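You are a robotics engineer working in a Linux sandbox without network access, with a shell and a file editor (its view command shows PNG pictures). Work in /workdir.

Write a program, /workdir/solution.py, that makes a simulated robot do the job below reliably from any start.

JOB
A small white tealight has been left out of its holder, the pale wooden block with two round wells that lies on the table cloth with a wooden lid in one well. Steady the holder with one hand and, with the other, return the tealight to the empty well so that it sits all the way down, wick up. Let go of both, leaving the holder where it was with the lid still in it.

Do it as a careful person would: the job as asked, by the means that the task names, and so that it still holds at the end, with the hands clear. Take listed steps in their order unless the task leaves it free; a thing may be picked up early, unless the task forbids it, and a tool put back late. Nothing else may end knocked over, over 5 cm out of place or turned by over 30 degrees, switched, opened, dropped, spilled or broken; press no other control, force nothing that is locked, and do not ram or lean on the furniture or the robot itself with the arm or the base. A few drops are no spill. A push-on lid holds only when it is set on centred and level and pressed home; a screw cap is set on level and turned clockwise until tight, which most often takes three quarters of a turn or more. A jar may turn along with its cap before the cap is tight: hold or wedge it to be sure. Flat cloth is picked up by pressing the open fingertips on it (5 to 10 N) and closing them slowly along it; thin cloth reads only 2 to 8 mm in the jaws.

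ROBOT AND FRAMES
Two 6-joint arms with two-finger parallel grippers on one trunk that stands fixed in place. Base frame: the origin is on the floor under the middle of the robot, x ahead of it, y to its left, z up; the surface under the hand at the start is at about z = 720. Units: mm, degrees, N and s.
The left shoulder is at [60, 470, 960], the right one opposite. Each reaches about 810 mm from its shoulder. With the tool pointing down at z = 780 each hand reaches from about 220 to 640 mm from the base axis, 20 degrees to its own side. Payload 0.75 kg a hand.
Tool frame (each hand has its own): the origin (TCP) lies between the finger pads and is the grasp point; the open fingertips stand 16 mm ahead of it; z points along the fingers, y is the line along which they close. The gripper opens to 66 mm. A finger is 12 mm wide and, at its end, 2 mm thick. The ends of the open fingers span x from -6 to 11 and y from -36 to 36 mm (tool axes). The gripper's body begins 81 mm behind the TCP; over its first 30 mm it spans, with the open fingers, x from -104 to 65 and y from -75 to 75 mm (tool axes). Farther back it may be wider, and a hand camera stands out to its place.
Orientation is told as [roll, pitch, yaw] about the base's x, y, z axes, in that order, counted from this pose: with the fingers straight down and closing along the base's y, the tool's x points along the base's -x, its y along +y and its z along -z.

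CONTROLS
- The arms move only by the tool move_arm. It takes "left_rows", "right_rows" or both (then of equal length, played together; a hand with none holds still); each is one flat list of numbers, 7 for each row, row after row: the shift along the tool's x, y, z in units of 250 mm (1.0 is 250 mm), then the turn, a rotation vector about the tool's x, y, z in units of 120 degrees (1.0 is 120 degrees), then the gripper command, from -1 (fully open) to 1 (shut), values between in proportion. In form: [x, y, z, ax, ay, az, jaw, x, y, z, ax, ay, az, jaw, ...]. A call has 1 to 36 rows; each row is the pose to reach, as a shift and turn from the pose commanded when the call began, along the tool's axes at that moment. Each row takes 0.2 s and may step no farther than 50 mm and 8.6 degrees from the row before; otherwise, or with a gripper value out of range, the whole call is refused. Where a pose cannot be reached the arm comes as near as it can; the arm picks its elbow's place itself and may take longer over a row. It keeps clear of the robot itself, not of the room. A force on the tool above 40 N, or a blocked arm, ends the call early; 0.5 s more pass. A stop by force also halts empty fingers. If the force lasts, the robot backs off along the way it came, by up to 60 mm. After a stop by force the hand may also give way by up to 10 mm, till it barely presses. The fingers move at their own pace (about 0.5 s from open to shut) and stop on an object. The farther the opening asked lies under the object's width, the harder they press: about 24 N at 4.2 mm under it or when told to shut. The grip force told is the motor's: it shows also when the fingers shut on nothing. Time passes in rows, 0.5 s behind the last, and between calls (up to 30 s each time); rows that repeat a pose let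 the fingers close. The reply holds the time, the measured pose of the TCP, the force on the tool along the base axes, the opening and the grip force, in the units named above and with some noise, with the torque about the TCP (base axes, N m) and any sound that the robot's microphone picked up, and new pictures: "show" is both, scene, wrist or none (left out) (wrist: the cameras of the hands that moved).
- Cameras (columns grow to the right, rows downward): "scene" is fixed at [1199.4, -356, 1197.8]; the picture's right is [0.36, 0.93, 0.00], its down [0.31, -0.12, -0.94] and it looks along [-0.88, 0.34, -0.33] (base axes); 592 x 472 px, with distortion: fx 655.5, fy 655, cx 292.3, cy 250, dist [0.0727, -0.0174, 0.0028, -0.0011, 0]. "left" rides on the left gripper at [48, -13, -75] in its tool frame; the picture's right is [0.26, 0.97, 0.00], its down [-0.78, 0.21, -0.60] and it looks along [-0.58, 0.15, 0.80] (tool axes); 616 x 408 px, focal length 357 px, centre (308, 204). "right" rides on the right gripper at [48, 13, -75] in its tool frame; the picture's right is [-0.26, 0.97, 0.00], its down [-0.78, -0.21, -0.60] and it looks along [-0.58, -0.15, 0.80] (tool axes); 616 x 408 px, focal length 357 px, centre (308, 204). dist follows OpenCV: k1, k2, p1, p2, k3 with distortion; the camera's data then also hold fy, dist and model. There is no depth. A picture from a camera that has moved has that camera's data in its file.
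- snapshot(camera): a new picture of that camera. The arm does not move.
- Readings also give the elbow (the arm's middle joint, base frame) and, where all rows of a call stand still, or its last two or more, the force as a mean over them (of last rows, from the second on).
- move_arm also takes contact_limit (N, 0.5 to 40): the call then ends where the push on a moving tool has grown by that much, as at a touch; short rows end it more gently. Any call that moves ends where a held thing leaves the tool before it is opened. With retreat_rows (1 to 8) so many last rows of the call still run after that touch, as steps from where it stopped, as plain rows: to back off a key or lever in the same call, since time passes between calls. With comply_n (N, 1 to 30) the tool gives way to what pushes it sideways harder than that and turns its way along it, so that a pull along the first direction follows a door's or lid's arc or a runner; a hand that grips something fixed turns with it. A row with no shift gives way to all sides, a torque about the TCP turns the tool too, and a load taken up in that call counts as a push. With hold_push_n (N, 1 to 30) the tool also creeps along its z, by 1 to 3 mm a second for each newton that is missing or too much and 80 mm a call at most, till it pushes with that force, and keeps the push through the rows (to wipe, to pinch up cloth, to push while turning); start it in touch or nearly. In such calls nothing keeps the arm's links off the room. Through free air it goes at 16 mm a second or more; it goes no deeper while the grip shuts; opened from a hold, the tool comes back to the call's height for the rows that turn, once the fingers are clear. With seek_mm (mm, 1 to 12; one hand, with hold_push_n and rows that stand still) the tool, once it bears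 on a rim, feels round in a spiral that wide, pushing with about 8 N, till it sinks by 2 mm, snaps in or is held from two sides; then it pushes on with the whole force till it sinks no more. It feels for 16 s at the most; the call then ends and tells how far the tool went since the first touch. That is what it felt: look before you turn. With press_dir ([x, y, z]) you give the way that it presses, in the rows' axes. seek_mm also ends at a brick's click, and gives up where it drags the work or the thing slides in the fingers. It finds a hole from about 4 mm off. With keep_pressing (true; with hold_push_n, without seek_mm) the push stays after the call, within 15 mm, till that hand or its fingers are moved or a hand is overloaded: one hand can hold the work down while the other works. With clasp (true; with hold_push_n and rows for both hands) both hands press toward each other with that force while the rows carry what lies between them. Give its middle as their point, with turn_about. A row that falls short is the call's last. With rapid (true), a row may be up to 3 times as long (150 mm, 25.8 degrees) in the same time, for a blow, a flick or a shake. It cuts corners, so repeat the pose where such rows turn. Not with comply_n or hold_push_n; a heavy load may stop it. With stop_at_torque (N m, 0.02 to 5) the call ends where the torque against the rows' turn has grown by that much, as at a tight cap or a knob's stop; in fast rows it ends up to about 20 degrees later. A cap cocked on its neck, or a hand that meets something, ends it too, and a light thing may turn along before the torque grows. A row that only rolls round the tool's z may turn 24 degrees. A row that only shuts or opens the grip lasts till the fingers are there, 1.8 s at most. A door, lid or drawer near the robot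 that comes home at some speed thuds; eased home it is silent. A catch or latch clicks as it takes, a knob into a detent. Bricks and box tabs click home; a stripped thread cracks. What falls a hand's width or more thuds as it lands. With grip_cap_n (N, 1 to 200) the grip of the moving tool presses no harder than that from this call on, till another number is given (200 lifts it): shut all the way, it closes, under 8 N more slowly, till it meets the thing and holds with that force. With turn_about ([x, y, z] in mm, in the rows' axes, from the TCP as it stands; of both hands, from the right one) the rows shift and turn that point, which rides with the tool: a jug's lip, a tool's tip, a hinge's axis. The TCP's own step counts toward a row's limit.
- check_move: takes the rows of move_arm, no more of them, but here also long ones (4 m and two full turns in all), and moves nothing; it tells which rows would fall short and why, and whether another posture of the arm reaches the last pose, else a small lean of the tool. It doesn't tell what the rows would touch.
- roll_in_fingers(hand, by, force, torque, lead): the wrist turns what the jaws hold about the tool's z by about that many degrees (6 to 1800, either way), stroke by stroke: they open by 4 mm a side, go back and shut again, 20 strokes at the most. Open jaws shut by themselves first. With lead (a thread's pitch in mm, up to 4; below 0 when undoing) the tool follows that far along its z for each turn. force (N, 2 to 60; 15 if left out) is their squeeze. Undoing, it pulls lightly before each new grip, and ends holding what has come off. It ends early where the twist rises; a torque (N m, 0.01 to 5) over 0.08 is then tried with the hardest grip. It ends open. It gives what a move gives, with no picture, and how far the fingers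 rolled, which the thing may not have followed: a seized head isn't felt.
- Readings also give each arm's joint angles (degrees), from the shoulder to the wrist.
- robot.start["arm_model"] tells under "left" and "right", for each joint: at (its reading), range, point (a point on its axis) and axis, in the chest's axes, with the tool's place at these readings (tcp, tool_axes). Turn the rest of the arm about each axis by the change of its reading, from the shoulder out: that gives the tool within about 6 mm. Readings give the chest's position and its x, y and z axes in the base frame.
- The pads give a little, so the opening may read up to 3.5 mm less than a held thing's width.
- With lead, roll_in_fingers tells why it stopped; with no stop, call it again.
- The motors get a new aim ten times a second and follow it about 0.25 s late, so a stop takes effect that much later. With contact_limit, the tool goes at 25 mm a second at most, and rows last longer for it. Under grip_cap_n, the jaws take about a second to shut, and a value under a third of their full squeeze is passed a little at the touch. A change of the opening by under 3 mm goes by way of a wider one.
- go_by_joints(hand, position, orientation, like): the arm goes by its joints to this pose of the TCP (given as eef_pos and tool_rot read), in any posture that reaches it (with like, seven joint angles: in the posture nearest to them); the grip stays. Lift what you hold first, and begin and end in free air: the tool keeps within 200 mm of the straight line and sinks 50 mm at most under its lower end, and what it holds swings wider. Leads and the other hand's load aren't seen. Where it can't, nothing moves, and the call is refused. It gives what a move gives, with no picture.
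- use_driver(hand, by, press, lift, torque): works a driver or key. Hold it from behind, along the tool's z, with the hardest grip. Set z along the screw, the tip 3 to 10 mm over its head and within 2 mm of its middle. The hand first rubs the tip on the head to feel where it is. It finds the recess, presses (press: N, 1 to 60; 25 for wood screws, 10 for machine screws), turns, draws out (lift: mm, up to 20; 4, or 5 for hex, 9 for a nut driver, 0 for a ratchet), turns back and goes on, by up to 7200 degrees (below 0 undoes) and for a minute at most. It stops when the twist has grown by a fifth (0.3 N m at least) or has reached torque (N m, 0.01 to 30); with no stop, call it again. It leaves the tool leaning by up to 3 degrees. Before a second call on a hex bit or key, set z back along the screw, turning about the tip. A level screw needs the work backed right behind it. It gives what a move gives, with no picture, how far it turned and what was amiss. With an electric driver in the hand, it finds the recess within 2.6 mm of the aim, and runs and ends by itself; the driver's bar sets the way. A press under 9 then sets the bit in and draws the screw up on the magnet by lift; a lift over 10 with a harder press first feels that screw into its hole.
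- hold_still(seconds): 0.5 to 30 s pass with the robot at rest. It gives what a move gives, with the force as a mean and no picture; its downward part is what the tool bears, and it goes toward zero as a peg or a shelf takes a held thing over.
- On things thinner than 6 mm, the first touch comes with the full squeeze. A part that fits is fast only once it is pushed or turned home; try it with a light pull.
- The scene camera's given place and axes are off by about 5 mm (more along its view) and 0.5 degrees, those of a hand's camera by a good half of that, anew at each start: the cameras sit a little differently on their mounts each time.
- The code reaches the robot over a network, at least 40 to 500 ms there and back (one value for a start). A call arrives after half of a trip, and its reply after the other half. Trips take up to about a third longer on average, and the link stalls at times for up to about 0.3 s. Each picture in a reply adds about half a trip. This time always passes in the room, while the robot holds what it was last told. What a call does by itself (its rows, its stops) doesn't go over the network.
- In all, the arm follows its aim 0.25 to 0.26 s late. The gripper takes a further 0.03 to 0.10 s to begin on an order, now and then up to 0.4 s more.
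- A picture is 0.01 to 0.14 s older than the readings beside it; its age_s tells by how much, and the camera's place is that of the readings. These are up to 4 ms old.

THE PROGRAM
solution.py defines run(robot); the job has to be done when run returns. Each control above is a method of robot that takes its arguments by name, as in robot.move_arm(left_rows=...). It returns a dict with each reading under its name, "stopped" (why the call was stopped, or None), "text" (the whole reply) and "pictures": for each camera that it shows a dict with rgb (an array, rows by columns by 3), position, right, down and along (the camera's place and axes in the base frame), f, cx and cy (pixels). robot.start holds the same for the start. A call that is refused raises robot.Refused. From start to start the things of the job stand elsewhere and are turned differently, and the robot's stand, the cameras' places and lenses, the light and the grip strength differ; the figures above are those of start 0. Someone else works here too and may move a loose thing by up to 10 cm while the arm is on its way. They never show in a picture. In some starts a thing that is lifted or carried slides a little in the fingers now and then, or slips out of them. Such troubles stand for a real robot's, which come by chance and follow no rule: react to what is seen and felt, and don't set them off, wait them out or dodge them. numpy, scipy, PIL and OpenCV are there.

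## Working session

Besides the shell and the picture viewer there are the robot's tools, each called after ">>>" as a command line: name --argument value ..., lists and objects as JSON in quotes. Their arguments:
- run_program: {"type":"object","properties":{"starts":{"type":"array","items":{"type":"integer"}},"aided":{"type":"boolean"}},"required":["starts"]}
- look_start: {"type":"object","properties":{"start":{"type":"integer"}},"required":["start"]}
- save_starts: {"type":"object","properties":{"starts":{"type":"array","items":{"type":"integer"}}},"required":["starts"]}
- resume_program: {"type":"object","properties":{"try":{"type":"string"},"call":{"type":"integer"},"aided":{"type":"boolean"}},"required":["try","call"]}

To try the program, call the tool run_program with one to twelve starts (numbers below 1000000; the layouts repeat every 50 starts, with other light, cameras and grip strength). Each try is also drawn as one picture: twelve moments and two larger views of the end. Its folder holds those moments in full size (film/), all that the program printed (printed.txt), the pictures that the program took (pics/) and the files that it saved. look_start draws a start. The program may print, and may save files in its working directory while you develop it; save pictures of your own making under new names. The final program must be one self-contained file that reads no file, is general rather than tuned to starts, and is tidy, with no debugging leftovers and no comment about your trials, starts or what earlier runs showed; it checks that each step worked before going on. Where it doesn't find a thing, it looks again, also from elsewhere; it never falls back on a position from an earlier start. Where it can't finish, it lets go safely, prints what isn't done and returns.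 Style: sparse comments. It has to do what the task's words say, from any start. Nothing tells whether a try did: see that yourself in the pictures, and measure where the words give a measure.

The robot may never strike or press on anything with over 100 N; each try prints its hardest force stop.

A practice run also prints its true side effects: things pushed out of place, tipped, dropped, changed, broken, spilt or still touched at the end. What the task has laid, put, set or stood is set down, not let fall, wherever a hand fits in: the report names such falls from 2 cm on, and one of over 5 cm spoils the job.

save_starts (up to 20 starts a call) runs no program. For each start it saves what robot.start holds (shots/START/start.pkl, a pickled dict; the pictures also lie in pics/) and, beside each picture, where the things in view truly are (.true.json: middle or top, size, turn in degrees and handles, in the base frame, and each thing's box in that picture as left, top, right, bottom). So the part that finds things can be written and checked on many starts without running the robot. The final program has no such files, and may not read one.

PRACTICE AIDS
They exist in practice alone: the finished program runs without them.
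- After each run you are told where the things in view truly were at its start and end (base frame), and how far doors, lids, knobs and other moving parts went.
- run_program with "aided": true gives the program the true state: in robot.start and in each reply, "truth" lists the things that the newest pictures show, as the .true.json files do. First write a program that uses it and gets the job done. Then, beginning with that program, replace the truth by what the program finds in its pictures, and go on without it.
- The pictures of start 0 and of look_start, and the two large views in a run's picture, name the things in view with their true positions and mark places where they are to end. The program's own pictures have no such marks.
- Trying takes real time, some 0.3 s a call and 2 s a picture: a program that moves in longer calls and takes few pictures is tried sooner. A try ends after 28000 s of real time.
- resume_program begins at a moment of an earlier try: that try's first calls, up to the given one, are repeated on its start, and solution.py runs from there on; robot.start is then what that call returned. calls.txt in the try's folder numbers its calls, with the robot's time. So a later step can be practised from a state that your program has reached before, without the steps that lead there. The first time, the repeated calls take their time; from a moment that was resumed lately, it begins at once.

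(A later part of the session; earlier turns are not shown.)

```bash
cd /workdir; ls; ls runs; wc -l dev/*.py; cat dev/see.py
```

```text
dev
lst.py
pics
runs
shots
solution.py
start0
002_start0
003_start0
003_start1
003_start2
004_start0
004_start1
004_start2
005_start4
006_start4
007_start15
007_start4
007_start7
008_start0
008_start1
008_start2
008_start9
009_start2
010_start0
010_start1
010_start15
010_start2
010_start9
011_start15
011_start2
   382 dev/V.py
    16 dev/a2.py
   531 dev/act.py
    85 dev/arm.py
    47 dev/base.py
    48 dev/cal.py
    17 dev/e1.py
    22 dev/e2.py
   118 dev/e3.py
    57 dev/fingcal.py
     9 dev/ins.py
    22 dev/jl.py
    18 dev/kin.py
     8 dev/mont.py
   403 dev/see.py
    18 dev/t1.py
    19 dev/t2.py
    21 dev/t_fing.py
    43 dev/tools.py
   246 dev/vis.py
   136 dev/vis2.py
    55 dev/wrap.py
    24 dev/x1.py
  2345 total
import copy
from collections import namedtuple

import cv2
import numpy as np
from scipy.ndimage import gaussian_filter1d
from scipy.spatial.transform import Rotation

TABLE_Z = 720.0
BLOCK = np.array([92.0, 45.0, 33.8])
BLOCK_ROUND = 1.0
WELL_R, WELL_X, WELL_DEPTH = 20.0, 22.0, 18.0
CUP_R, CUP_H, WAX_DROP, WICK_H = 19.0, 16.0, 2.0, 5.0
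EX, EY, UP = np.eye(3)
LIGHT, WARM, BLUE = 0, 1, 2
SEARCH_X, SEARCH_Y = np.arange(200, 720, 1.5), np.arange(-300, 330, 1.5)

# A pose, the share of the visible edges that agree with it, and the share of the edges that are visible.
Fit = namedtuple('Fit', 'R t support seen', defaults=(0.0, 0.0))


def unit(v):
    return v / (np.linalg.norm(v, axis=-1, keepdims=True) + 1e-12)


def turn(rotvec_deg):
    return Rotation.from_rotvec(rotvec_deg, degrees=True).as_matrix()


def turn_of(R):
    return Rotation.from_matrix(R).as_rotvec(degrees=True)


def sample(image, uv):
    """Bilinear samples of a float image at points of any shape (..., 2)."""
    flat = uv.reshape(-1, 2).astype(np.float32)
    grid = np.resize(flat, (len(flat) // 1024 + 1, 1024, 2))
    out = cv2.remap(image, grid, None, cv2.INTER_LINEAR, borderMode=cv2.BORDER_REPLICATE)
    return out.reshape(-1)[:len(flat)].reshape(uv.shape[:-1])


class View:
    """A picture and its camera, with colours taken relative to the cloth."""

    def __init__(self, pic, mount=None):
        self.C = np.array(pic['position'], float)
        self.R = Rotation.from_matrix(np.array([pic['right'], pic['down'], pic['along']], float).T).as_matrix()
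        if mount is not None:
            self.C, self.R = self.C + self.R @ mount[0], self.R @ mount[1]
        self.f = np.array([pic['f'], pic.get('fy') or pic['f']], float)
        self.c = np.array([pic['cx'], pic['cy']]) - 0.5
        self.dist = pic.get('dist')
        rgb = cv2.GaussianBlur(np.asarray(pic['rgb'], np.float32), (0, 0), 0.6)
        self.size = np.array(rgb.shape[1::-1])
        rgb /= self.cloth_colour(rgb)
        self.light = rgb @ np.float32([0.3, 0.55, 0.15])
        self.warm = (rgb[..., 0] + rgb[..., 1]) / 2 - rgb[..., 2]
        self.red = rgb[..., 0] - rgb[..., 1]
        self.channels = [self.light, 1.5 * self.warm, np.ascontiguousarray(rgb[..., 2])]
        dark = (self.light < 0.36) & (cv2.blur(self.warm, (3, 3)) < 0.18 * self.light + 0.01)
        dark = cv2.morphologyEx(dark.astype(np.uint8), cv2.MORPH_OPEN, np.ones((7, 7), np.uint8))
        self.hidden = cv2.dilate(dark, np.ones((5, 5), np.uint8)).astype(np.float32)

    def cloth_colour(self, rgb):
        u, v = np.meshgrid(np.arange(2, self.size[0], 5), np.arange(2, self.size[1], 5))
        P = self.on_plane(np.stack([u, v], -1).astype(float), TABLE_Z)
        near = (abs(P[..., 0] - 480) < 230) & (abs(P[..., 1]) < 280)
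        px = rgb[v, u][near] if near.sum() > 150 else rgb[v, u].reshape(-1, 3)
        return np.maximum(np.median(px[px[:, 2] >= np.percentile(px[:, 2], 65)], 0), 20)

    def depth(self, P):
        return (P - self.C) @ self.R[:, 2]

    def project(self, P):
        q = (P - self.C) @ self.R
        xy = q[..., :2] / np.maximum(q[..., 2:], 1.0)
        if self.dist is not None:
            k1, k2, p1, p2, k3 = self.dist
            x, y = xy[..., 0], xy[..., 1]
            r2 = np.minimum(x * x + y * y, 1.5)
            xy = xy * (1 + r2 * (k1 + r2 * (k2 + r2 * k3)))[..., None] + np.stack(
                [2 * p1 * x * y + p2 * (r2 + 2 * x * x), p1 * (r2 + 2 * y * y) + 2 * p2 * x * y], -1)
        return xy * self.f + self.c

    def on_plane(self, uv, z):
        xy = (uv - self.c) / self.f
        if self.dist is not None:
            xy = xy / (1 + self.dist[0] * (xy ** 2).sum(-1, keepdims=True))
        ray = np.concatenate([xy, np.ones_like(xy[..., :1])], -1) @ self.R.T
        return self.C + ray * ((z - self.C[2]) / np.minimum(ray[..., 2:], -1e-3))

    def without(self, outline):
        """The same view with the convex hull of some points masked out."""
        other = copy.copy(self)
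        other.hidden = self.hidden.copy()
        hull = cv2.convexHull(np.round(np.clip(self.project(outline), -2000, 2000)).astype(np.int32))
        cv2.fillConvexPoly(other.hidden, hull, 1)
        cv2.polylines(other.hidden, [hull], True, 1, 5)
        return other

    def sees(self, uv):
        inside = ((uv > 2) & (uv < self.size - 3)).all(-1)
        return inside & (sample(self.hidden, uv) < 0.5)


def edge(points, along, outward, channel, sign, weight=1.0, pad=0.0):
    """Rows of a model's edge: point, tangent, outward way, channel, sign of the step, weight, rounding."""
    n = len(points)
    return np.c_[points, np.broadcast_to(along, (n, 3)), np.broadcast_to(outward, (n, 3)),
                 np.tile([channel, sign, weight, pad], (n, 1))]


def arc(centre, radius, angles, channel, sign, weight=1.0):
    out = np.c_[np.cos(angles), np.sin(angles), np.zeros(len(angles))]
    return edge(centre + radius * out, np.cross(UP, out), out, channel, sign, weight)


def holder_edges(eye):
    """Origin in the middle of the top face, x along the block."""
    angles = np.linspace(0, 2 * np.pi, 48, endpoint=False)
    parts = [arc(s * WELL_X * EX, WELL_R, angles, LIGHT, 1) for s in (-1, 1) if unit(eye)[2] > 0.15]
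    middle, half = -UP * BLOCK[2] / 2, BLOCK / 2 - BLOCK_ROUND
    axes = np.eye(3)
    for k in range(3):
        i, j = (k + 1) % 3, (k + 2) % 3
        for si in (-1, 1):
            for sj in (-1, 1):
                rel = eye - middle
                if (si * rel[i] > half[i]) == (sj * rel[j] > half[j]):
                    continue
                at = middle + si * half[i] * axes[i] + sj * half[j] * axes[j]
                steps = np.linspace(-1, 1, round(BLOCK[k] / 4))[:, None] * (half[k] - 2.5)
                weight = 0.4 if at[2] < -BLOCK[2] + 2 else 0.7
                parts.append(edge(at + steps * axes[k], axes[k], si * axes[i] + sj * axes[j],
                                  WARM, -1, weight, BLOCK_ROUND))
    return np.vstack(parts)


def place_edges(view, E, R, t):
    P = E[:, :3] @ R.T + t
    uv = view.project(P)
    along = view.project(P + 0.5 * E[:, 3:6] @ R.T) - uv
    out = view.project(P + 0.5 * E[:, 6:9] @ R.T) - uv
    normal = unit(np.c_[-along[:, 1], along[:, 0]])
    normal *= np.where((normal * out).sum(1) < 0, -1, 1)[:, None]
    pad = E[:, 12] * view.f[0] / np.maximum(view.depth(P), 1)
    return P, uv + pad[:, None] * normal, normal


def match_edges(view, E, uv, normal, reach):
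    """Offset along each normal to the nearest strong step of the right sign, and its strength."""
    steps = np.arange(-reach - 2, reach + 2.01, 0.5)
    side = np.c_[-normal[:, 1], normal[:, 0]]
    grid = (uv[:, None, None] + steps[None, :, None, None] * normal[:, None, None]
            + np.array([-1.2, 0, 1.2])[None, None, :, None] * side[:, None, None])
    profile = np.choose(E[:, 9, None].astype(int), [sample(image, grid).mean(2) for image in view.channels])
    slope = np.zeros_like(profile)
    slope[:, 2:-2] = (profile[:, 4:] + profile[:, 3:-1] - profile[:, 1:-3] - profile[:, :-4]) / 3
    slope = np.where(E[:, 10, None] == 0, gaussian_filter1d(abs(slope), 2.0, axis=1), slope * E[:, 10, None])
    slope[sample(view.hidden, grid[:, :, 1]) > 0.5] = 0
    peak = np.zeros_like(slope, bool)
    peak[:, 3:-3] = (slope[:, 3:-3] >= slope[:, 2:-4]) & (slope[:, 3:-3] > slope[:, 4:-2])
    merit = np.where(peak, np.sqrt(np.maximum(slope, 0)) * np.exp(-0.5 * (steps / (reach + 1)) ** 2), 0)
    best = np.clip(merit.argmax(1), 1, len(steps) - 2)
    rows = np.arange(len(best))
    a, b, c = slope[rows, best - 1], slope[rows, best], slope[rows, best + 1]
    offset = steps[best] + 0.5 * np.clip(0.5 * (a - c) / np.minimum(a - 2 * b + c, -1e-6), -1, 1)
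    return offset, np.where(merit.max(1) > 0, b, 0)


def slide_edges(view, E, uv, normal, reach):
    """The shift in the picture at which the model's edges meet most steps."""
    blur = max(1.0, reach / 14)
    k = np.arange(-reach, reach + 0.1, blur)
    shifts = np.stack(np.meshgrid(k, k), -1).reshape(-1, 2)
    total = np.zeros(len(shifts))
    for channel, image in enumerate(view.channels):
        use = E[:, 9] == channel
        if use.any():
            image = cv2.GaussianBlur(image, (0, 0), blur)
            at, n = uv[use] + shifts[:, None], normal[use] * blur
            step = (sample(image, at + n) - sample(image, at - n)) * view.sees(at)
            step = np.where(E[use, 10] == 0, abs(step) / 2, step * E[use, 10])
            total += np.tanh(step / 0.08) @ E[use, 11]
    return shifts[np.argmax(total - 0.1 * total.max() * (shifts ** 2).sum(1) / reach ** 2)]


def fit_model(view, model, R, t, stiff, slide=0, reaches=(6, 4, 3, 2, 2)):
    """Fits a pose to the picture's edges; stiff is the 6 x 6 weight that holds it to the guess."""
    R0, t0 = R, t
    if slide:
        E = model(R.T @ (view.C - t))
        P, uv, normal = place_edges(view, E, R, t)
        t = t + view.R[:, :2] @ (slide_edges(view, E, uv, normal, slide) / view.f) * view.depth(t)
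    for reach in reaches:
        E = model(R.T @ (view.C - t))
        P, uv, normal = place_edges(view, E, R, t)
        visible = view.sees(uv)
        offset, strength = match_edges(view, E, uv, normal, reach)
        weight = E[:, 11] * visible * np.clip((strength - 0.006) / 0.025, 0, 1)
        J = np.stack([((view.project(P + 0.1 * a) - view.project(P)) * normal).sum(1) * 10 for a in np.eye(3)], 1)
        J = np.c_[J, np.radians(np.cross(P - t, J))]
        drift = np.r_[t - t0, turn_of(R @ R0.T)]
        step = np.zeros(6)
        for scale in np.array([1.0, 0.6, 0.4, 0.3]) * reach:
            w = weight / (1 + ((offset - J @ step) / scale) ** 2) ** 2
            A = J.T @ (J * w[:, None]) + stiff
            step = np.linalg.solve(A, J.T @ (w * offset) - stiff @ drift)
        R, t = turn(step[3:]) @ R, t + step[:3]
    agree = (abs(offset - J @ step) < 1.0) * weight
    return Fit(R, t, agree.sum() / max((E[:, 11] * visible).sum(), 1), visible.mean())


def stiffness(shift, tilt, spin):
    shift = np.broadcast_to(shift, 3)
    return np.diag(1 / np.array([*shift, tilt, tilt, spin], float) ** 2)


def finger_edges(eye):
    """The outline of the open fingers' ends in the tool frame."""
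    parts = []
    for s in (-1, 1):
        back, front = np.array([-0.95, 32.7 * s, 15.75]), np.array([8.4, 32.9 * s, 16.25])
        k = np.linspace(2, 38, 12)[:, None]
        way = np.array([-0.36, 0.1 * s, -1])
        parts.append(edge(back + k * way, way, -EX, LIGHT, 1))
        parts.append(edge(np.linspace(back, front, 10)[1:-1], EX, UP, LIGHT, 1, 1.5))
        way = np.array([0.21, 0.4 * s, -1])
        parts.append(edge(front + [0, 1.55 * s, 0] + 0.9 * k * way, way, EX, LIGHT, 1))
    return np.vstack(parts)


def fit_mount(pic, p, R):
    """The hand camera's place and axes in the tool frame, from where it sees the open fingers."""
    view = View(pic)
    view.hidden[:] = 0
    view.channels[LIGHT] = np.log(view.light + 0.08) / 2
    fits = []
    for nearer in (0, -5, 5):
        t = p + nearer * view.R[:, 2]
        fits.append(fit_model(view, finger_edges, R, t, stiffness(4, 0.4, 0.4), slide=36, reaches=(8, 6, 4, 3, 2, 2)))
    fit = max(fits, key=lambda f: f.support)
    back = R @ fit.R.T
    return view.R.T @ (p + back @ (view.C - fit.t) - view.C), view.R.T @ back @ view.R, fit.support


def cup_edges(eye):
    """Origin in the middle of the tealight's rim, z along the wick."""
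    facing = np.arctan2(eye[1], eye[0])
    graze = np.arccos(min(CUP_R / max(np.hypot(*eye[:2]), 1e-6), 1))
    close = np.linalg.norm(eye) < 135
    near = facing + np.linspace(-1, 1, 26) * max(graze - 0.1, 0.05)
    far = facing + np.pi + np.linspace(-1, 1, 30) * (np.pi - graze - 0.15)
    parts = [arc(0, CUP_R, far, LIGHT, 0 if close else 1)]
    if not close:
        back = facing + np.pi + np.linspace(-1, 1, 24) * (np.pi - graze - 0.55)
        parts.append(arc(-WAX_DROP * UP, CUP_R - 0.3, back, LIGHT, -1))
    if graze > 0.4:
        parts.append(arc(0, CUP_R - 0.3, near, LIGHT, 0) if close else arc(0, CUP_R, near, LIGHT, -1, 0.6))
        parts.append(arc(-CUP_H * UP, CUP_R, near, BLUE, 0 if close else -1, 0.7))
        for a in (facing - graze, facing + graze):
            out = np.array([np.cos(a), np.sin(a), 0])
            wall = CUP_R * out - np.linspace(5, CUP_H - 1.5, 5)[:, None] * UP
            parts.append(edge(wall, UP, out, BLUE, 0 if close else -1, 0.5))
    return np.vstack(parts)


def cup_outline(fit):
    ring = arc(0, CUP_R, np.linspace(0, 2 * np.pi, 32), LIGHT, 0)[:, :3]
    return np.vstack([ring, ring - CUP_H * UP]) @ fit.R.T + fit.t


def wick_contrast(view, fit):
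    """How much darker than the wax the wick is, and how far from white the wax is."""
    g = np.mgrid[-14:14.1:1, -14:14.1:1].reshape(2, -1).T
    g = g[np.hypot(*g.T) < 14]
    wax = view.project(np.c_[g, np.full(len(g), -WAX_DROP)] @ fit.R.T + fit.t)
    wax = wax[view.sees(wax)]
    if len(wax) < 100:
        return 0.0, 1.0
    level = np.median(sample(view.light, wax))
    stem = view.project(fit.t + (np.linspace(1.5, WICK_H - 1, 4) - WAX_DROP)[:, None] * fit.R[:, 2])
    scale = view.f[0] / view.depth(fit.t)
    shifts = np.mgrid[-2.5:2.6:0.25, -2.5:2.6:0.25].reshape(2, -1).T * scale
    at = stem + shifts[:, None]
    wick = np.where(view.sees(at), sample(view.light, at), level).mean(1).min()
    tint = np.hypot(np.median(sample(view.warm, wax)), np.median(sample(view.red, wax)))
    return 1 - wick / level, max(tint / level, 0.7 - level)


def top_view(view, image, z):
    x, y = np.meshgrid(SEARCH_X, SEARCH_Y, indexing='ij')
    P = np.stack([x, y, np.full_like(x, z)], -1)
    uv = view.project(P)
    return sample(image, uv), view.sees(uv) & (view.depth(P) > 40)


def ring_peaks(response, z, count):
    peaks = np.argwhere((response == cv2.dilate(response, np.ones((13, 13), np.uint8))) & (response > 0))
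    peaks = peaks[np.argsort(-response[tuple(peaks.T)])][:count]
    return [np.array([SEARCH_X[i], SEARCH_Y[j], z]) for i, j in peaks]


def ring_kernel(radius, width):
    x, y = np.meshgrid(*[np.arange(-18, 19) * 1.5] * 2, indexing='ij')
    r = np.hypot(x, y) + 1e-6
    ring = np.exp(-0.5 * ((r - radius) / width) ** 2)
    return (ring / ring.sum()).astype(np.float32), (x / r).astype(np.float32), (y / r).astype(np.float32)


def loose(view):
    """How freely a thing on the table may seem to lie in this camera."""
    return stiffness((40, 40, 3), 0.7, 20) if view.dist is not None else stiffness((40, 40, 15), 4, 20)


def search_holder(view):
    z = TABLE_Z + BLOCK[2]
    light, valid = top_view(view, view.light, z)
    warm, _ = top_view(view, view.warm, z)
    gx, gy = np.gradient(cv2.GaussianBlur(light, (0, 0), 1))
    norm = valid * (warm > 0.06) / (np.hypot(gx, gy) + 0.02)
    ring, cx, cy = ring_kernel(WELL_R, 2.0)
    wells = cv2.filter2D(gx * norm, -1, ring * cx) + cv2.filter2D(gy * norm, -1, ring * cy)
    best = None
    for well in ring_peaks(wells, z, 4):
        angles = np.radians(np.arange(0, 360, 5))
        ways = np.c_[np.cos(angles), np.sin(angles), 0 * angles]
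        others = (well + 2 * WELL_X * ways)[:, :2] - [SEARCH_X[0], SEARCH_Y[0]]
        k = np.argmax(sample(wells, others[:, ::-1] / 1.5))
        fit = fit_model(view, holder_edges, turn(np.degrees(angles[k]) * UP), well + WELL_X * ways[k], loose(view),
                        reaches=(9, 7, 5, 4, 3, 2, 2))
        if fit.support > 0.75 and fit.seen > 0.65 and (best is None or fit.support * fit.seen > best.support * best.seen):
            best = fit
    return best


def empty_side(view, fit):
    """Positive where the well at +x is the empty one: its far wall stays dark all the way down."""
    eye = fit.R.T @ (view.C - fit.t)
    levels = []
    for s in (1, -1):
        g = np.mgrid[-17:17.1:1, -17:17.1:1].reshape(2, -1).T
        g = g[np.hypot(*g.T) < 17]
        lid = np.c_[g + [s * WELL_X, 0], np.full(len(g), -8.0)]
        mouth = lid + (eye - lid) * (8 / (eye[2] + 8))
        uv = view.project(lid[np.hypot(mouth[:, 0] - s * WELL_X, mouth[:, 1]) < WELL_R - 2] @ fit.R.T + fit.t)
        uv = uv[view.sees(uv)] if len(uv) else uv
        if len(uv) < 40:
            return 0.0
        levels.append(np.mean(sample(view.light + 2 * view.red, uv)))
    return levels[1] - levels[0]


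def cup_quality(view, fit):
    wick, tint = wick_contrast(view, fit)
    need = min(0.07 * view.f[0] / view.depth(fit.t), 0.2)
    return fit.support * min(wick / need, 1) * (tint < 0.13) * (fit.seen > 0.6)


def search_cup(view):
    z = TABLE_Z + CUP_H
    light, valid = top_view(view, view.light, z - 1)
    colour, _ = top_view(view, cv2.blur(np.hypot(view.warm, view.red), (3, 3)), z - 1)
    valid = cv2.erode((valid & (colour < 0.12) & (cv2.blur(light, (5, 5)) > 0.5)).astype(np.uint8), np.ones((3, 3)))
    detail = cv2.GaussianBlur(light, (0, 0), 0.6) - cv2.GaussianBlur(light, (0, 0), 1.6)
    detail = np.tanh((detail / 0.03) ** 2) * valid
    response = cv2.filter2D(detail, -1, ring_kernel(CUP_R - 0.5, 1.8)[0] - 0.7 * ring_kernel(12, 1.5)[0]
                            + 0.15 * ring_kernel(0, 2.5)[0])
    best, quality = None, 0.5
    for t in ring_peaks(response, z, 6):
        scale = view.f[0] / view.depth(t)
        fit = fit_model(view, cup_edges, np.eye(3), t, loose(view), slide=max(5, 5 * scale), reaches=(5, 4, 3, 2, 2))
        if cup_quality(view, fit) > quality:
            best, quality = fit, cup_quality(view, fit)
    return best


def holder_outline(fit):
    corners = np.mgrid[-1:2:2, -1:2:2, -2:1:2].reshape(3, -1).T * BLOCK / 2
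    return corners @ fit.R.T + fit.t


def holder_distance(fit, points):
    """Distance of points from the block; below zero inside it."""
    beyond = abs((points - fit.t) @ fit.R + BLOCK[2] / 2 * UP) - BLOCK / 2
    return np.linalg.norm(np.maximum(beyond, 0), axis=-1) + np.minimum(beyond.max(-1), 0)


def well_of(holder):
    return holder.t + WELL_X * holder.R[:, 0]


def sunk_cup_edges(eye):
    far = np.arctan2(eye[1], eye[0]) + np.pi + np.linspace(-2, 2, 40)
    return arc(0, CUP_R, far, BLUE, -1)


def is_seated(view, holder):
    """Whether a tealight stands wick up on the floor of the well."""
    up = holder.R[:, 2]
    seat = well_of(holder) - (WELL_DEPTH - CUP_H) * up
    fit = fit_model(view, sunk_cup_edges, holder.R, seat, stiffness((1, 1, 6), 2, 20), reaches=(10, 7, 5, 3, 2, 2))
    return bool(cup_quality(view, fit) > 0.5 and (fit.t - seat) @ up < 2.5)
```

```bash
cd /workdir; cat dev/act.py
```

```text
DOWN = np.diag([-1.0, 1.0, -1.0])
JOINTS = [0, 1, 3, 4, 5, 6]
BASE, SHOULDER, WRIST = 0, 1, 4
# Degrees by which friction makes each joint trail its aim: as a rule, and at most.
LAG = np.array([0.15, 1.3, 0.4, 0.12, 0.3, 0.08])
MOST_LAG = np.array([0.3, 1.55, 0.7, 0.3, 0.6, 0.2])
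REST = np.array([0, 0.2, 0, 0, 0, 0])  # a joint at rest is aimed where it is; the shoulder bears down a little
OPEN, SQUEEZE = 66.0, 15.0
HAND_LENGTH, WRIST_REACH = 200.0, 592.0
TIP = np.array([8.4, 0, 16.25])  # the fingertips' lower corner in the tool frame
HOLDER_GRIP, HOLDER_TILT = np.array([-27.0, 0, -20]), 54.0
CUP_GRIP = np.array([-3.0, 0, -8.5])
LEAST_TILT = 31.0  # any steeper, and the two hands meet over the holder
# The tealight's foot on its way to the well (outward, sideways, up): slanted, so that no joint turns back.
GLIDE = ((-8, 4, 16), (-5, 2.2, 10), (-2.6, 0.8, 5.5), (-1, 0, 2))


def lean(tilt):
    """Tool axes with the fingers tilted from straight down toward +x, closing level."""
    return turn(-tilt * EY) @ DOWN


def angle_between(a, b):
    return np.degrees(np.arccos(np.clip(a @ b, -1, 1)))


def joint_motion(J, motion):
    return np.linalg.solve(J.T @ J + 1e-3 * np.eye(6), J.T @ motion)


def hand_outline(opening):
    k = np.arange(0, 61, 4.0)[:, None]
    fingers = [[x, s * (opening / 2 + y), TIP[2]] + k * [dx, s * dy, -1]
               for s in (-1, 1) for x, dx in ((-1, -0.36), (TIP[0], 0.21)) for y, dy in ((0, 0.1), (1.6, 0.4))]
    body = np.linspace([65, -75, -81], [65, 75, -81], 11)
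    camera = np.linspace([62, -34, -64], [62, 34, -64], 5)
    return np.vstack(fingers + [body, camera])


class Arm:
    """One arm: its readings, kinematics and the slack that friction leaves in its joints."""

    def __init__(self, name, start):
        self.name = name
        model, chest = start['arm_model'][name], np.array(start['chest position'], float)
        self.zero = np.array(model['at'])[JOINTS]
        self.points = np.array(model['point'])[JOINTS] + chest
        self.axes = unit(np.array(model['axis'])[JOINTS])
        self.tcp = np.array(model['tcp']) + chest
        self.tool = Rotation.from_matrix(np.array(model['tool_axes']).T).as_matrix()
        self.shoulder = self.points[1]
        self.opening = OPEN
        self.mount = self.command = None
        self.read(start)
        self.home = self.p, self.R

    def read(self, reply):
        self.p = np.array(reply[self.name + '_eef_pos'], float)
        self.R = Rotation.from_euler('xyz', reply[self.name + '_tool_rot'], degrees=True).as_matrix() @ DOWN
        self.q = np.array(reply[self.name + '_joint angles'], float)[JOINTS]
        self.width = reply[self.name + '_gripper_width']
        self.J = self.jacobian(self.q)
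        if self.command is None or reply['stopped']:
            self.command = self.p, self.R
        gap = np.r_[self.command[0] - self.p, turn_of(self.command[1] @ self.R.T)]
        self.lag = np.clip(joint_motion(self.J, gap), -MOST_LAG, MOST_LAG)

    def jacobian(self, q):
        R, t, axes, points = np.eye(3), np.zeros(3), [], []
        for axis, point, angle in zip(self.axes, self.points, q - self.zero):
            axes.append(R @ axis)
            points.append(R @ point + t)
            step = turn(axis * angle)
            t, R = t + R @ (point - step @ point), R @ step
        return np.vstack([np.radians(np.cross(axes, R @ self.tcp + t - np.array(points))).T, np.transpose(axes)])

    def outward(self, point):
        return unit((point - self.shoulder) * [1, 1, 0])

    def aim(self, point, axis, axis_in_tool, swing=0.0):
        """Tool axes that lay an axis of the tool along a given one, the fingers pointing away from the shoulder."""
        way = turn(swing * UP) @ self.outward(point)
        along, up = axis @ way, axis[2]
        tilt = np.arccos(np.clip(-axis_in_tool[2] / np.hypot(along, up), -1, 1)) - np.arctan2(along, up)
        fingers = np.sin(tilt) * way - np.cos(tilt) * UP
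        return Rotation.align_vectors([axis, fingers], [axis_in_tool, UP])[0].as_matrix()

    def reaches(self, p, R):
        return np.linalg.norm(p - HAND_LENGTH * R[:, 2] - self.shoulder) < WRIST_REACH

    def lookout(self, point, back, up):
        """A pose behind and above a point from which the hand's camera sees it."""
        p = point - back * self.outward(point) + up * UP
        poses = [(p, self.aim(point, UP, lean(tilt)[2])) for tilt in np.arange(LEAST_TILT, 56, 3)]
        return next((pose for pose in poses if self.reaches(*pose)), poses[-1])

    def nudged(self, point, shift, least):
        """The pose in which base, shoulder and wrist alone have shifted a point; least in mm for each."""
        J = self.J[:, [BASE, SHOULDER, WRIST]]
        levers = J[:3] + np.radians(np.cross(J[3:].T, point - self.p)).T
        dq = np.linalg.solve(levers, shift)
        motion = J @ np.where(abs(dq) * np.linalg.norm(levers, axis=0) > least, dq, 0)
        return self.p + motion[:3], turn(motion[3:]) @ self.R

    def rows_to(self, goal, goal_axes, step):
        """Rows along a straight line; the aim of each moving joint leads it by its lag."""
        shift, spin = goal - self.p, turn_of(goal_axes @ self.R.T)
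        count = int(max(np.linalg.norm(shift) / step, np.linalg.norm(spin) / 5.5)) + 1
        q, J, lag = self.q, self.J, self.lag

        def commanded(share):
            lead = J @ lag
            return self.p + share * shift + lead[:3], turn(lead[3:]) @ turn(share * spin) @ self.R

        p0, R0 = commanded(0)
        poses = []
        for k in range(count):
            dq = joint_motion(J, np.r_[shift, spin] / count)
            levers = np.maximum(np.linalg.norm(J[:3], axis=0), 1.2)
            lead = LAG * [1, min(levers[SHOULDER] / 11, 1.1), 1, 1, 1, 1]
            if count < 4:
                lead = np.maximum(lead, np.sign(dq) * lag)
            lag = np.where(abs(dq) * count * levers > 0.25, np.sign(dq) * lead, REST)
            if k == 0:
                poses.append(commanded(0))
            q = q + np.clip(dq, -25, 25)
            J = self.jacobian(q)
            poses.append(commanded((k + 1) / count))
        self.command = poses[-1]
        rows = [np.zeros(6)]
        for p, R in poses:
            row = np.r_[R0.T @ (p - p0), turn_of(R0.T @ R)]
            gap = row - rows[-1]
            parts = int(max(np.linalg.norm(gap[:3]) / 48, np.linalg.norm(gap[3:]) / 8.2)) + 1
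            rows += list(np.linspace(rows[-1], row, parts + 1)[1:])
        return rows[1:]

    def encode(self, rows):
        jaw = np.clip(1 - 2 * self.opening / OPEN, -1, 1)
        return [float(v) for row in rows for v in (*(row[:3] / 250), *(row[3:] / 120), jaw)]


class Setback(Exception):
    """A step did not work out; the job goes on from what is then seen."""


class Job:
    def __init__(self, robot):
        self.robot, self.pictures = robot, dict(robot.start['pictures'])
        self.arms = [Arm(name, robot.start) for name in ('left', 'right')]
        self.picker, self.steadier = self.arms
        self.axis = None  # from the lid's well toward the empty one
        self.holder = self.cup = None  # where each was last seen
        self.holder_by = {}  # each hand sees the holder a little elsewhere
        self.steadying = False
        self.carrier = self.in_hand = None
        self.failed_swings = []

    # Moving and looking

    def send(self, arm, rows, look=False, **options):
        if look:
            options['show'] = 'wrist'
        reply = self.robot.move_arm(**{arm.name + '_rows': arm.encode(rows)}, **options)
        for each in self.arms:
            each.read(reply)
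        self.pictures.update(reply['pictures'])
        if reply['stopped']:
            raise Setback(f'the {arm.name} hand was stopped: {reply["stopped"]}')

    def go(self, arm, p, R, step=25.0, look=False):
        rows = arm.rows_to(p, R, step)
        while len(rows) > 35:
            step *= 1.3
            rows = arm.rows_to(p, R, step)
        self.send(arm, rows + rows[-1:], look)

    def set_jaws(self, arm, opening, look=False):
        arm.opening = opening
        self.send(arm, arm.rows_to(arm.p, arm.R, 1), look, grip_cap_n=SQUEEZE)

    def view(self, arm):
        return View(self.pictures[arm.name], arm.mount)

    def fresh_view(self, camera, mount=None):
        self.pictures.update(self.robot.snapshot(camera=camera)['pictures'])
        return View(self.pictures[camera], mount)

    def calibrate(self):
        for arm in self.arms:
            for _ in range(3):
                shift, rotation, support = fit_mount(self.pictures[arm.name], arm.p, arm.R)
                if support > 0.8:
                    arm.mount = shift, rotation
                    break
                self.go(arm, arm.p - 40 * UP, arm.R, look=True)

    def views_around(self):
        """The scene as it is, then with the hands out of the way, then from either hand at several places."""
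        yield self.fresh_view('scene')
        self.let_go_of_holder()
        for arm in self.arms:
            self.go(arm, *arm.home, look=True)
        yield self.fresh_view('scene')
        for arm in self.arms:
            yield self.view(arm)
        for arm in self.arms:
            side = np.sign(arm.shoulder[1])
            for x, y in ((330, 130), (500, 130), (470, -20), (320, -40)):
                self.go(arm, *arm.lookout(np.array([x, side * y, TABLE_Z]), 90, 150), look=True)
                yield self.view(arm)
            self.go(arm, *arm.home)

    def find(self, search, name):
        for view in self.views_around():
            fit = search(view)
            if fit:
                return fit
        raise Setback(f'the {name} is nowhere to be seen')

    def sight(self, arm, point, search):
        for back, up in ((70, 75), (125, 115)):
            self.go(arm, *arm.lookout(point, back, up), look=True)
            fit = search(self.view(arm))
            if fit:
                return fit
        return None

    def close_in(self, arm, fit, grip_pose, follow, offsets, tolerance, name):
        """Brings the open hand to its grip in steps, with a look after each."""
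        for offset in offsets + [(0, 0, 0)] * 3:
            p, R, frame = grip_pose(fit)
            self.go(arm, p + frame @ offset, R, step=10, look=True)
            before, fit = fit, follow(self.view(arm), fit)
            if fit is None or np.linalg.norm(fit.t - before.t) > 7:
                raise Setback(f'the {name} is no longer where it was')
            p, R, frame = grip_pose(fit)
            if not any(offset) and (abs((arm.p - p) @ frame) < tolerance).all():
                return fit
        raise Setback(f'the hand does not get round the {name}')

    # The holder

    def search_holder(self, view):
        """The holder with its x toward the empty well."""
        fit = search_holder(view)
        if fit is None:
            return None
        side = empty_side(view, fit) if self.axis is None else self.axis @ fit.R[:, 0]
        if abs(side) < 0.05:
            return None
        return fit if side > 0 else fit._replace(R=fit.R @ turn(180 * UP))

    def locate_holder(self):
        self.holder = self.find(self.search_holder, 'holder')
        self.cup = self.cup or search_cup(View(self.pictures['scene']))
        if self.axis is None:
            self.axis = self.holder.R[:, 0]
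            self.steadier, self.picker = sorted(self.arms, key=lambda arm: arm.shoulder @ self.axis)

    def steady_holder(self):
        arm = self.steadier

        def grip_pose(fit):
            R = fit.R @ lean(HOLDER_TILT)
            return fit.t + fit.R @ HOLDER_GRIP - R @ TIP, R, fit.R

        def follow(view, fit):
            fit = fit_model(view, holder_edges, fit.R, fit.t, stiffness(5, 1, 1), slide=20)
            return fit if fit.support > 0.5 else None

        arm.opening = OPEN
        guess, self.holder = self.holder, None
        p, R, frame = grip_pose(guess)
        self.go(arm, p + frame @ [-80, 0, 70], R, look=True)
        fit = self.search_holder(self.view(arm))
        if fit is None or np.linalg.norm(fit.t - guess.t) > 45:
            raise Setback('the holder is not where it was seen')
        fit = self.close_in(arm, fit, grip_pose, follow, [(-42, 0, 38), (-16, 0, 15)], (5, 3, 4), 'holder')
        self.set_jaws(arm, 0)
        if abs(arm.width - BLOCK[1]) > 4:
            raise Setback('the fingers missed the holder')
        self.holder, self.axis, self.steadying = fit, fit.R[:, 0], True

    def let_go_of_holder(self):
        arm = self.steadier
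        if self.steadying:
            self.steadying = False
            self.set_jaws(arm, OPEN)
            self.go(arm, arm.p - 25 * self.axis + 45 * UP, arm.R, step=10)
            self.go(arm, arm.p - 70 * self.axis + 70 * UP, arm.R)

    def inspect_holder(self):
        """Looks into the well from close by."""
        arm = self.picker
        arm.opening = OPEN
        fit = self.holder_by.pop(arm, None)
        if fit is None or np.linalg.norm(fit.t - self.holder.t) > 40:
            fit = self.sight(arm, well_of(self.holder), self.search_holder)
        if fit:
            self.go(arm, *arm.lookout(well_of(fit), 28, 42), look=True)
            view = self.view(arm)
            fit = fit_model(view, holder_edges, fit.R, fit.t, stiffness(5, 2, 2), slide=30)
            if fit.support > 0.55:
                self.holder_by[arm] = fit
                return view, fit
        raise Setback('the well cannot be made out')

    # The tealight

    def cup_grip(self, arm, cup, tilt, swing):
        R = arm.aim(cup.t, cup.R[:, 2], lean(tilt)[2], swing)
        frame = R @ lean(tilt).T
        return cup.t + frame @ CUP_GRIP - R @ TIP, R, frame

    def plan_grip(self, arm, cup):
        """Tilt, swing and opening that are in reach and keep the hand clear of the holder."""
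        holder = self.holder_by.get(arm, self.holder)
        plans = []
        for swing in range(-75, 76, 15):
            for tilt in np.arange(LEAST_TILT, 48, 2):
                p, R, frame = self.cup_grip(arm, cup, tilt, swing)
                at_well = self.cup_grip(arm, Fit(holder.R, well_of(holder) + CUP_H * UP), tilt, 0)
                if not (arm.reaches(p, R) and (arm is not self.picker or arm.reaches(*at_well[:2]))):
                    continue
                for opening in (58, 48):
                    room = holder_distance(holder, hand_outline(opening) @ R.T + p).min()
                    cost = abs(swing) / 30 + tilt / 15 - opening / 20 + max(8 - room, 0) / 2
                    plans.append((cost + 1.5 * self.failed_swings.count(swing), tilt, swing, opening))
        return min(plans)[1:] if plans else None

    def make_way(self, cup, margin):
        holder = self.holder_by[self.picker]
        if (cup.t - well_of(holder)) @ holder.R[:, 0] < -margin:
            self.let_go_of_holder()

    def sight_cup(self, arm):
        cup, self.cup = self.cup, None
        for _ in range(4):
            self.make_way(cup, 20)
            guess, cup = cup, self.sight(arm, cup.t, search_cup)
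            if cup is None:
                break
            if np.linalg.norm(cup.t - guess.t) < 40:
                self.make_way(cup, 8)
                return cup
        raise Setback('the tealight is not where it was seen')

    def pick_up(self, arm, cup, tilt, swing, opening):
        def follow(view, fit):
            fit = fit_model(view, cup_edges, fit.R, fit.t, stiffness(5, 1, 20), slide=20)
            return fit if cup_quality(view, fit) > 0.5 else None

        self.cup, arm.opening = None, opening
        self.failed_swings.append(swing)
        cup = self.close_in(arm, cup, lambda fit: self.cup_grip(arm, fit, tilt, swing), follow,
                            [(-32, 0, 42), (-12, 0, 20), (-3, 0, 7)], (2.5, 4, 2), 'tealight')
        self.set_jaws(arm, 0, look=True)
        if abs(arm.width - 2 * CUP_R + 1) > 3:
            raise Setback('the fingers missed the tealight')
        self.failed_swings.clear()
        self.carrier, self.in_hand = arm, Fit(arm.R.T @ cup.R, (cup.t - arm.p) @ arm.R)
        self.see_in_hand()
        height = arm.p[2] + BLOCK[2] + 12
        for _ in range(3):
            self.go(arm, np.r_[arm.p[:2], height], arm.R, step=10, look=True)
            self.see_in_hand()
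            if arm.p[2] > height - 5:
                return
        raise Setback('the tealight does not lift')

    def see_in_hand(self):
        """Measures anew how the tealight sits in the fingers."""
        arm = self.carrier
        if arm.width < 2 * CUP_R - 8:
            raise Setback('the tealight has slipped out')
        view, R, t = self.view(arm), arm.R @ self.in_hand.R, arm.p + arm.R @ self.in_hand.t
        cup = fit_model(view, cup_edges, R, t, stiffness(3, 3, 20), slide=8)
        if cup.support < 0.8:
            others = [fit_model(view, cup_edges, turn(pitch * arm.R[:, 1]) @ R, t, stiffness(6, 6, 20), slide=36)
                      for pitch in (0, -12, 12)]
            best = max(others, key=lambda fit: fit.support)
            cup = best if best.support > cup.support + 0.1 else cup
        if cup.support < 0.5:
            raise Setback('the tealight cannot be made out in the fingers')
        self.in_hand = Fit(arm.R.T @ cup.R, (cup.t - arm.p) @ arm.R)
        return view, cup

    def carry_pose(self, foot, axis):
        """The hand's pose that puts the tealight's foot at a point and its wick along an axis."""
        arm, axis_in_tool = self.carrier, self.in_hand.R[:, 2]
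        R = arm.aim(foot, axis, axis_in_tool)
        if np.linalg.norm(turn_of(R @ arm.R.T)) < 1.3:
            R = arm.R
        return foot - R @ (self.in_hand.t - CUP_H * axis_in_tool), R

    def set_down(self):
        """Stands the tealight on the cloth beside the holder."""
        arm = self.carrier
        holder = self.holder_by.get(arm, self.holder)
        spot = holder.t + holder.R @ [35, 90 * np.sign(-holder.R[0, 1]), -BLOCK[2]]
        self.go(arm, np.r_[arm.p[:2], max(arm.p[2], holder.t[2] + 40)], arm.R, step=10)
        for height, step in ((BLOCK[2] + 15, 20), (8, 10), (-1, 3)):
            self.go(arm, *self.carry_pose(spot + height * UP, holder.R[:, 2]), step=step)
        self.carrier = None
        self.set_jaws(arm, 56)
        self.cup = Fit(np.eye(3), spot + CUP_H * UP)
        self.go(arm, arm.p + 70 * UP, arm.R, step=15)

    def fetch_cup(self):
        if self.cup is None:
            self.cup = self.find(search_cup, 'tealight')
        cup = self.sight_cup(self.picker)
        plan = self.plan_grip(self.picker, cup)
        if plan is None:
            raise Setback('the tealight is out of reach')
        self.pick_up(self.picker, cup, *plan)

    def bring_over_well(self, offset, step=2.0):
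        """Moves the tealight's foot to an offset from the well's mouth; returns where it then is, and its tilt."""
        arm = self.picker

        def well_frame(holder):
            side = unit(np.cross(holder.R[:, 2], arm.outward(holder.t)))
            return np.c_[np.cross(side, holder.R[:, 2]), side, holder.R[:, 2]]

        holder = self.holder_by[arm]
        self.go(arm, *self.carry_pose(well_of(holder) + well_frame(holder) @ offset, holder.R[:, 2]), step, look=True)
        view, cup = self.see_in_hand()
        holder = fit_model(view.without(cup_outline(cup)), holder_edges, holder.R, holder.t, stiffness(3, 0.5, 0.5),
                           slide=14)
        if holder.support < 0.55:
            raise Setback('the well cannot be made out past the tealight')
        self.holder_by[arm] = holder
        foot = (cup.t - CUP_H * cup.R[:, 2] - well_of(holder)) @ well_frame(holder)
        return foot, angle_between(cup.R[:, 2], holder.R[:, 2])

    def enter_well(self):
        """One glide into the well; true if the tealight then hangs upright inside it."""
        for offset in GLIDE[1:]:
            foot, _ = self.bring_over_well(offset)
        for _ in range(3):
            if -2 < foot[0] < 0.5 and abs(foot[1]) < 0.7:
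                break
            foot, _ = self.bring_over_well(GLIDE[-1])
        for depth in (2.5, 3, 6, 6.5):
            foot, tilt = self.bring_over_well((0, 0, -depth), 1.5) if depth != 3 or foot[2] > -1 else (foot, tilt)
            if foot[2] < -4 and tilt < 4:
                return True
            if depth >= 3 and foot[2] > -1:
                break
        return False

    def insert(self):
        arm = self.picker
        for _ in range(6):
            for _ in range(3):
                if self.bring_over_well(GLIDE[0], 15)[0][2] > GLIDE[1][2] + 2:
                    break
            if self.enter_well():
                self.carrier = None
                self.set_jaws(arm, 50)
                self.go(arm, arm.p + 25 * UP, arm.R, step=8)
                return
            self.go(arm, arm.p + 14 * UP, arm.R, step=4)
        raise Setback('the tealight does not go into the well')

    # The whole job

    def attempt(self):
        """One go from the present state; true once the tealight is seen seated."""
        if self.holder is None:
            self.locate_holder()
        if not self.steadying:
            self.steady_holder()
        if is_seated(*self.inspect_holder()):
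            return True
        self.fetch_cup()
        if not self.steadying:
            holder = self.holder_by[self.picker]
            for along in (WELL_X, 110):
                self.go(self.picker, *self.carry_pose(holder.t + holder.R @ [along, 0, 15], holder.R[:, 2]), step=15)
            self.steady_holder()
        self.insert()
        if is_seated(*self.inspect_holder()):
            return True
        raise Setback('the tealight is not all the way down')

    def free_hands(self):
        """Sets down what is still carried and lifts the idle hands clear."""
        if self.carrier and self.carrier.width > 2 * CUP_R - 8:
            self.set_down()
        self.carrier = None
        for arm in self.arms:
            if arm.p[2] < TABLE_Z + 85 and not (arm is self.steadier and self.steadying):
                self.set_jaws(arm, max(arm.opening, 56))
                self.go(arm, np.r_[arm.p[:2], TABLE_Z + 100], arm.R, step=12)

    def work(self):
        """Returns what is not done, or None."""
        problem = None
        for _ in range(12):
            try:
                self.free_hands()
                if self.attempt():
                    self.let_go_of_holder()
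                    if is_seated(*self.inspect_holder()):
                        return None
            except Setback as setback:
                problem = str(setback)
                print('Looking again:', problem)
        return problem

    def withdraw(self):
        for step in (self.free_hands, self.let_go_of_holder):
            try:
                step()
            except Setback as setback:
                print('While letting go:', setback)
        for arm in self.arms:
            self.go(arm, *arm.home)


def run(robot):
    job = Job(robot)
    job.calibrate()
    problem = job.work()
    job.withdraw()
    print(f'Not done: the tealight is not seated ({problem}).' if problem else 'The tealight sits in its well.')
```

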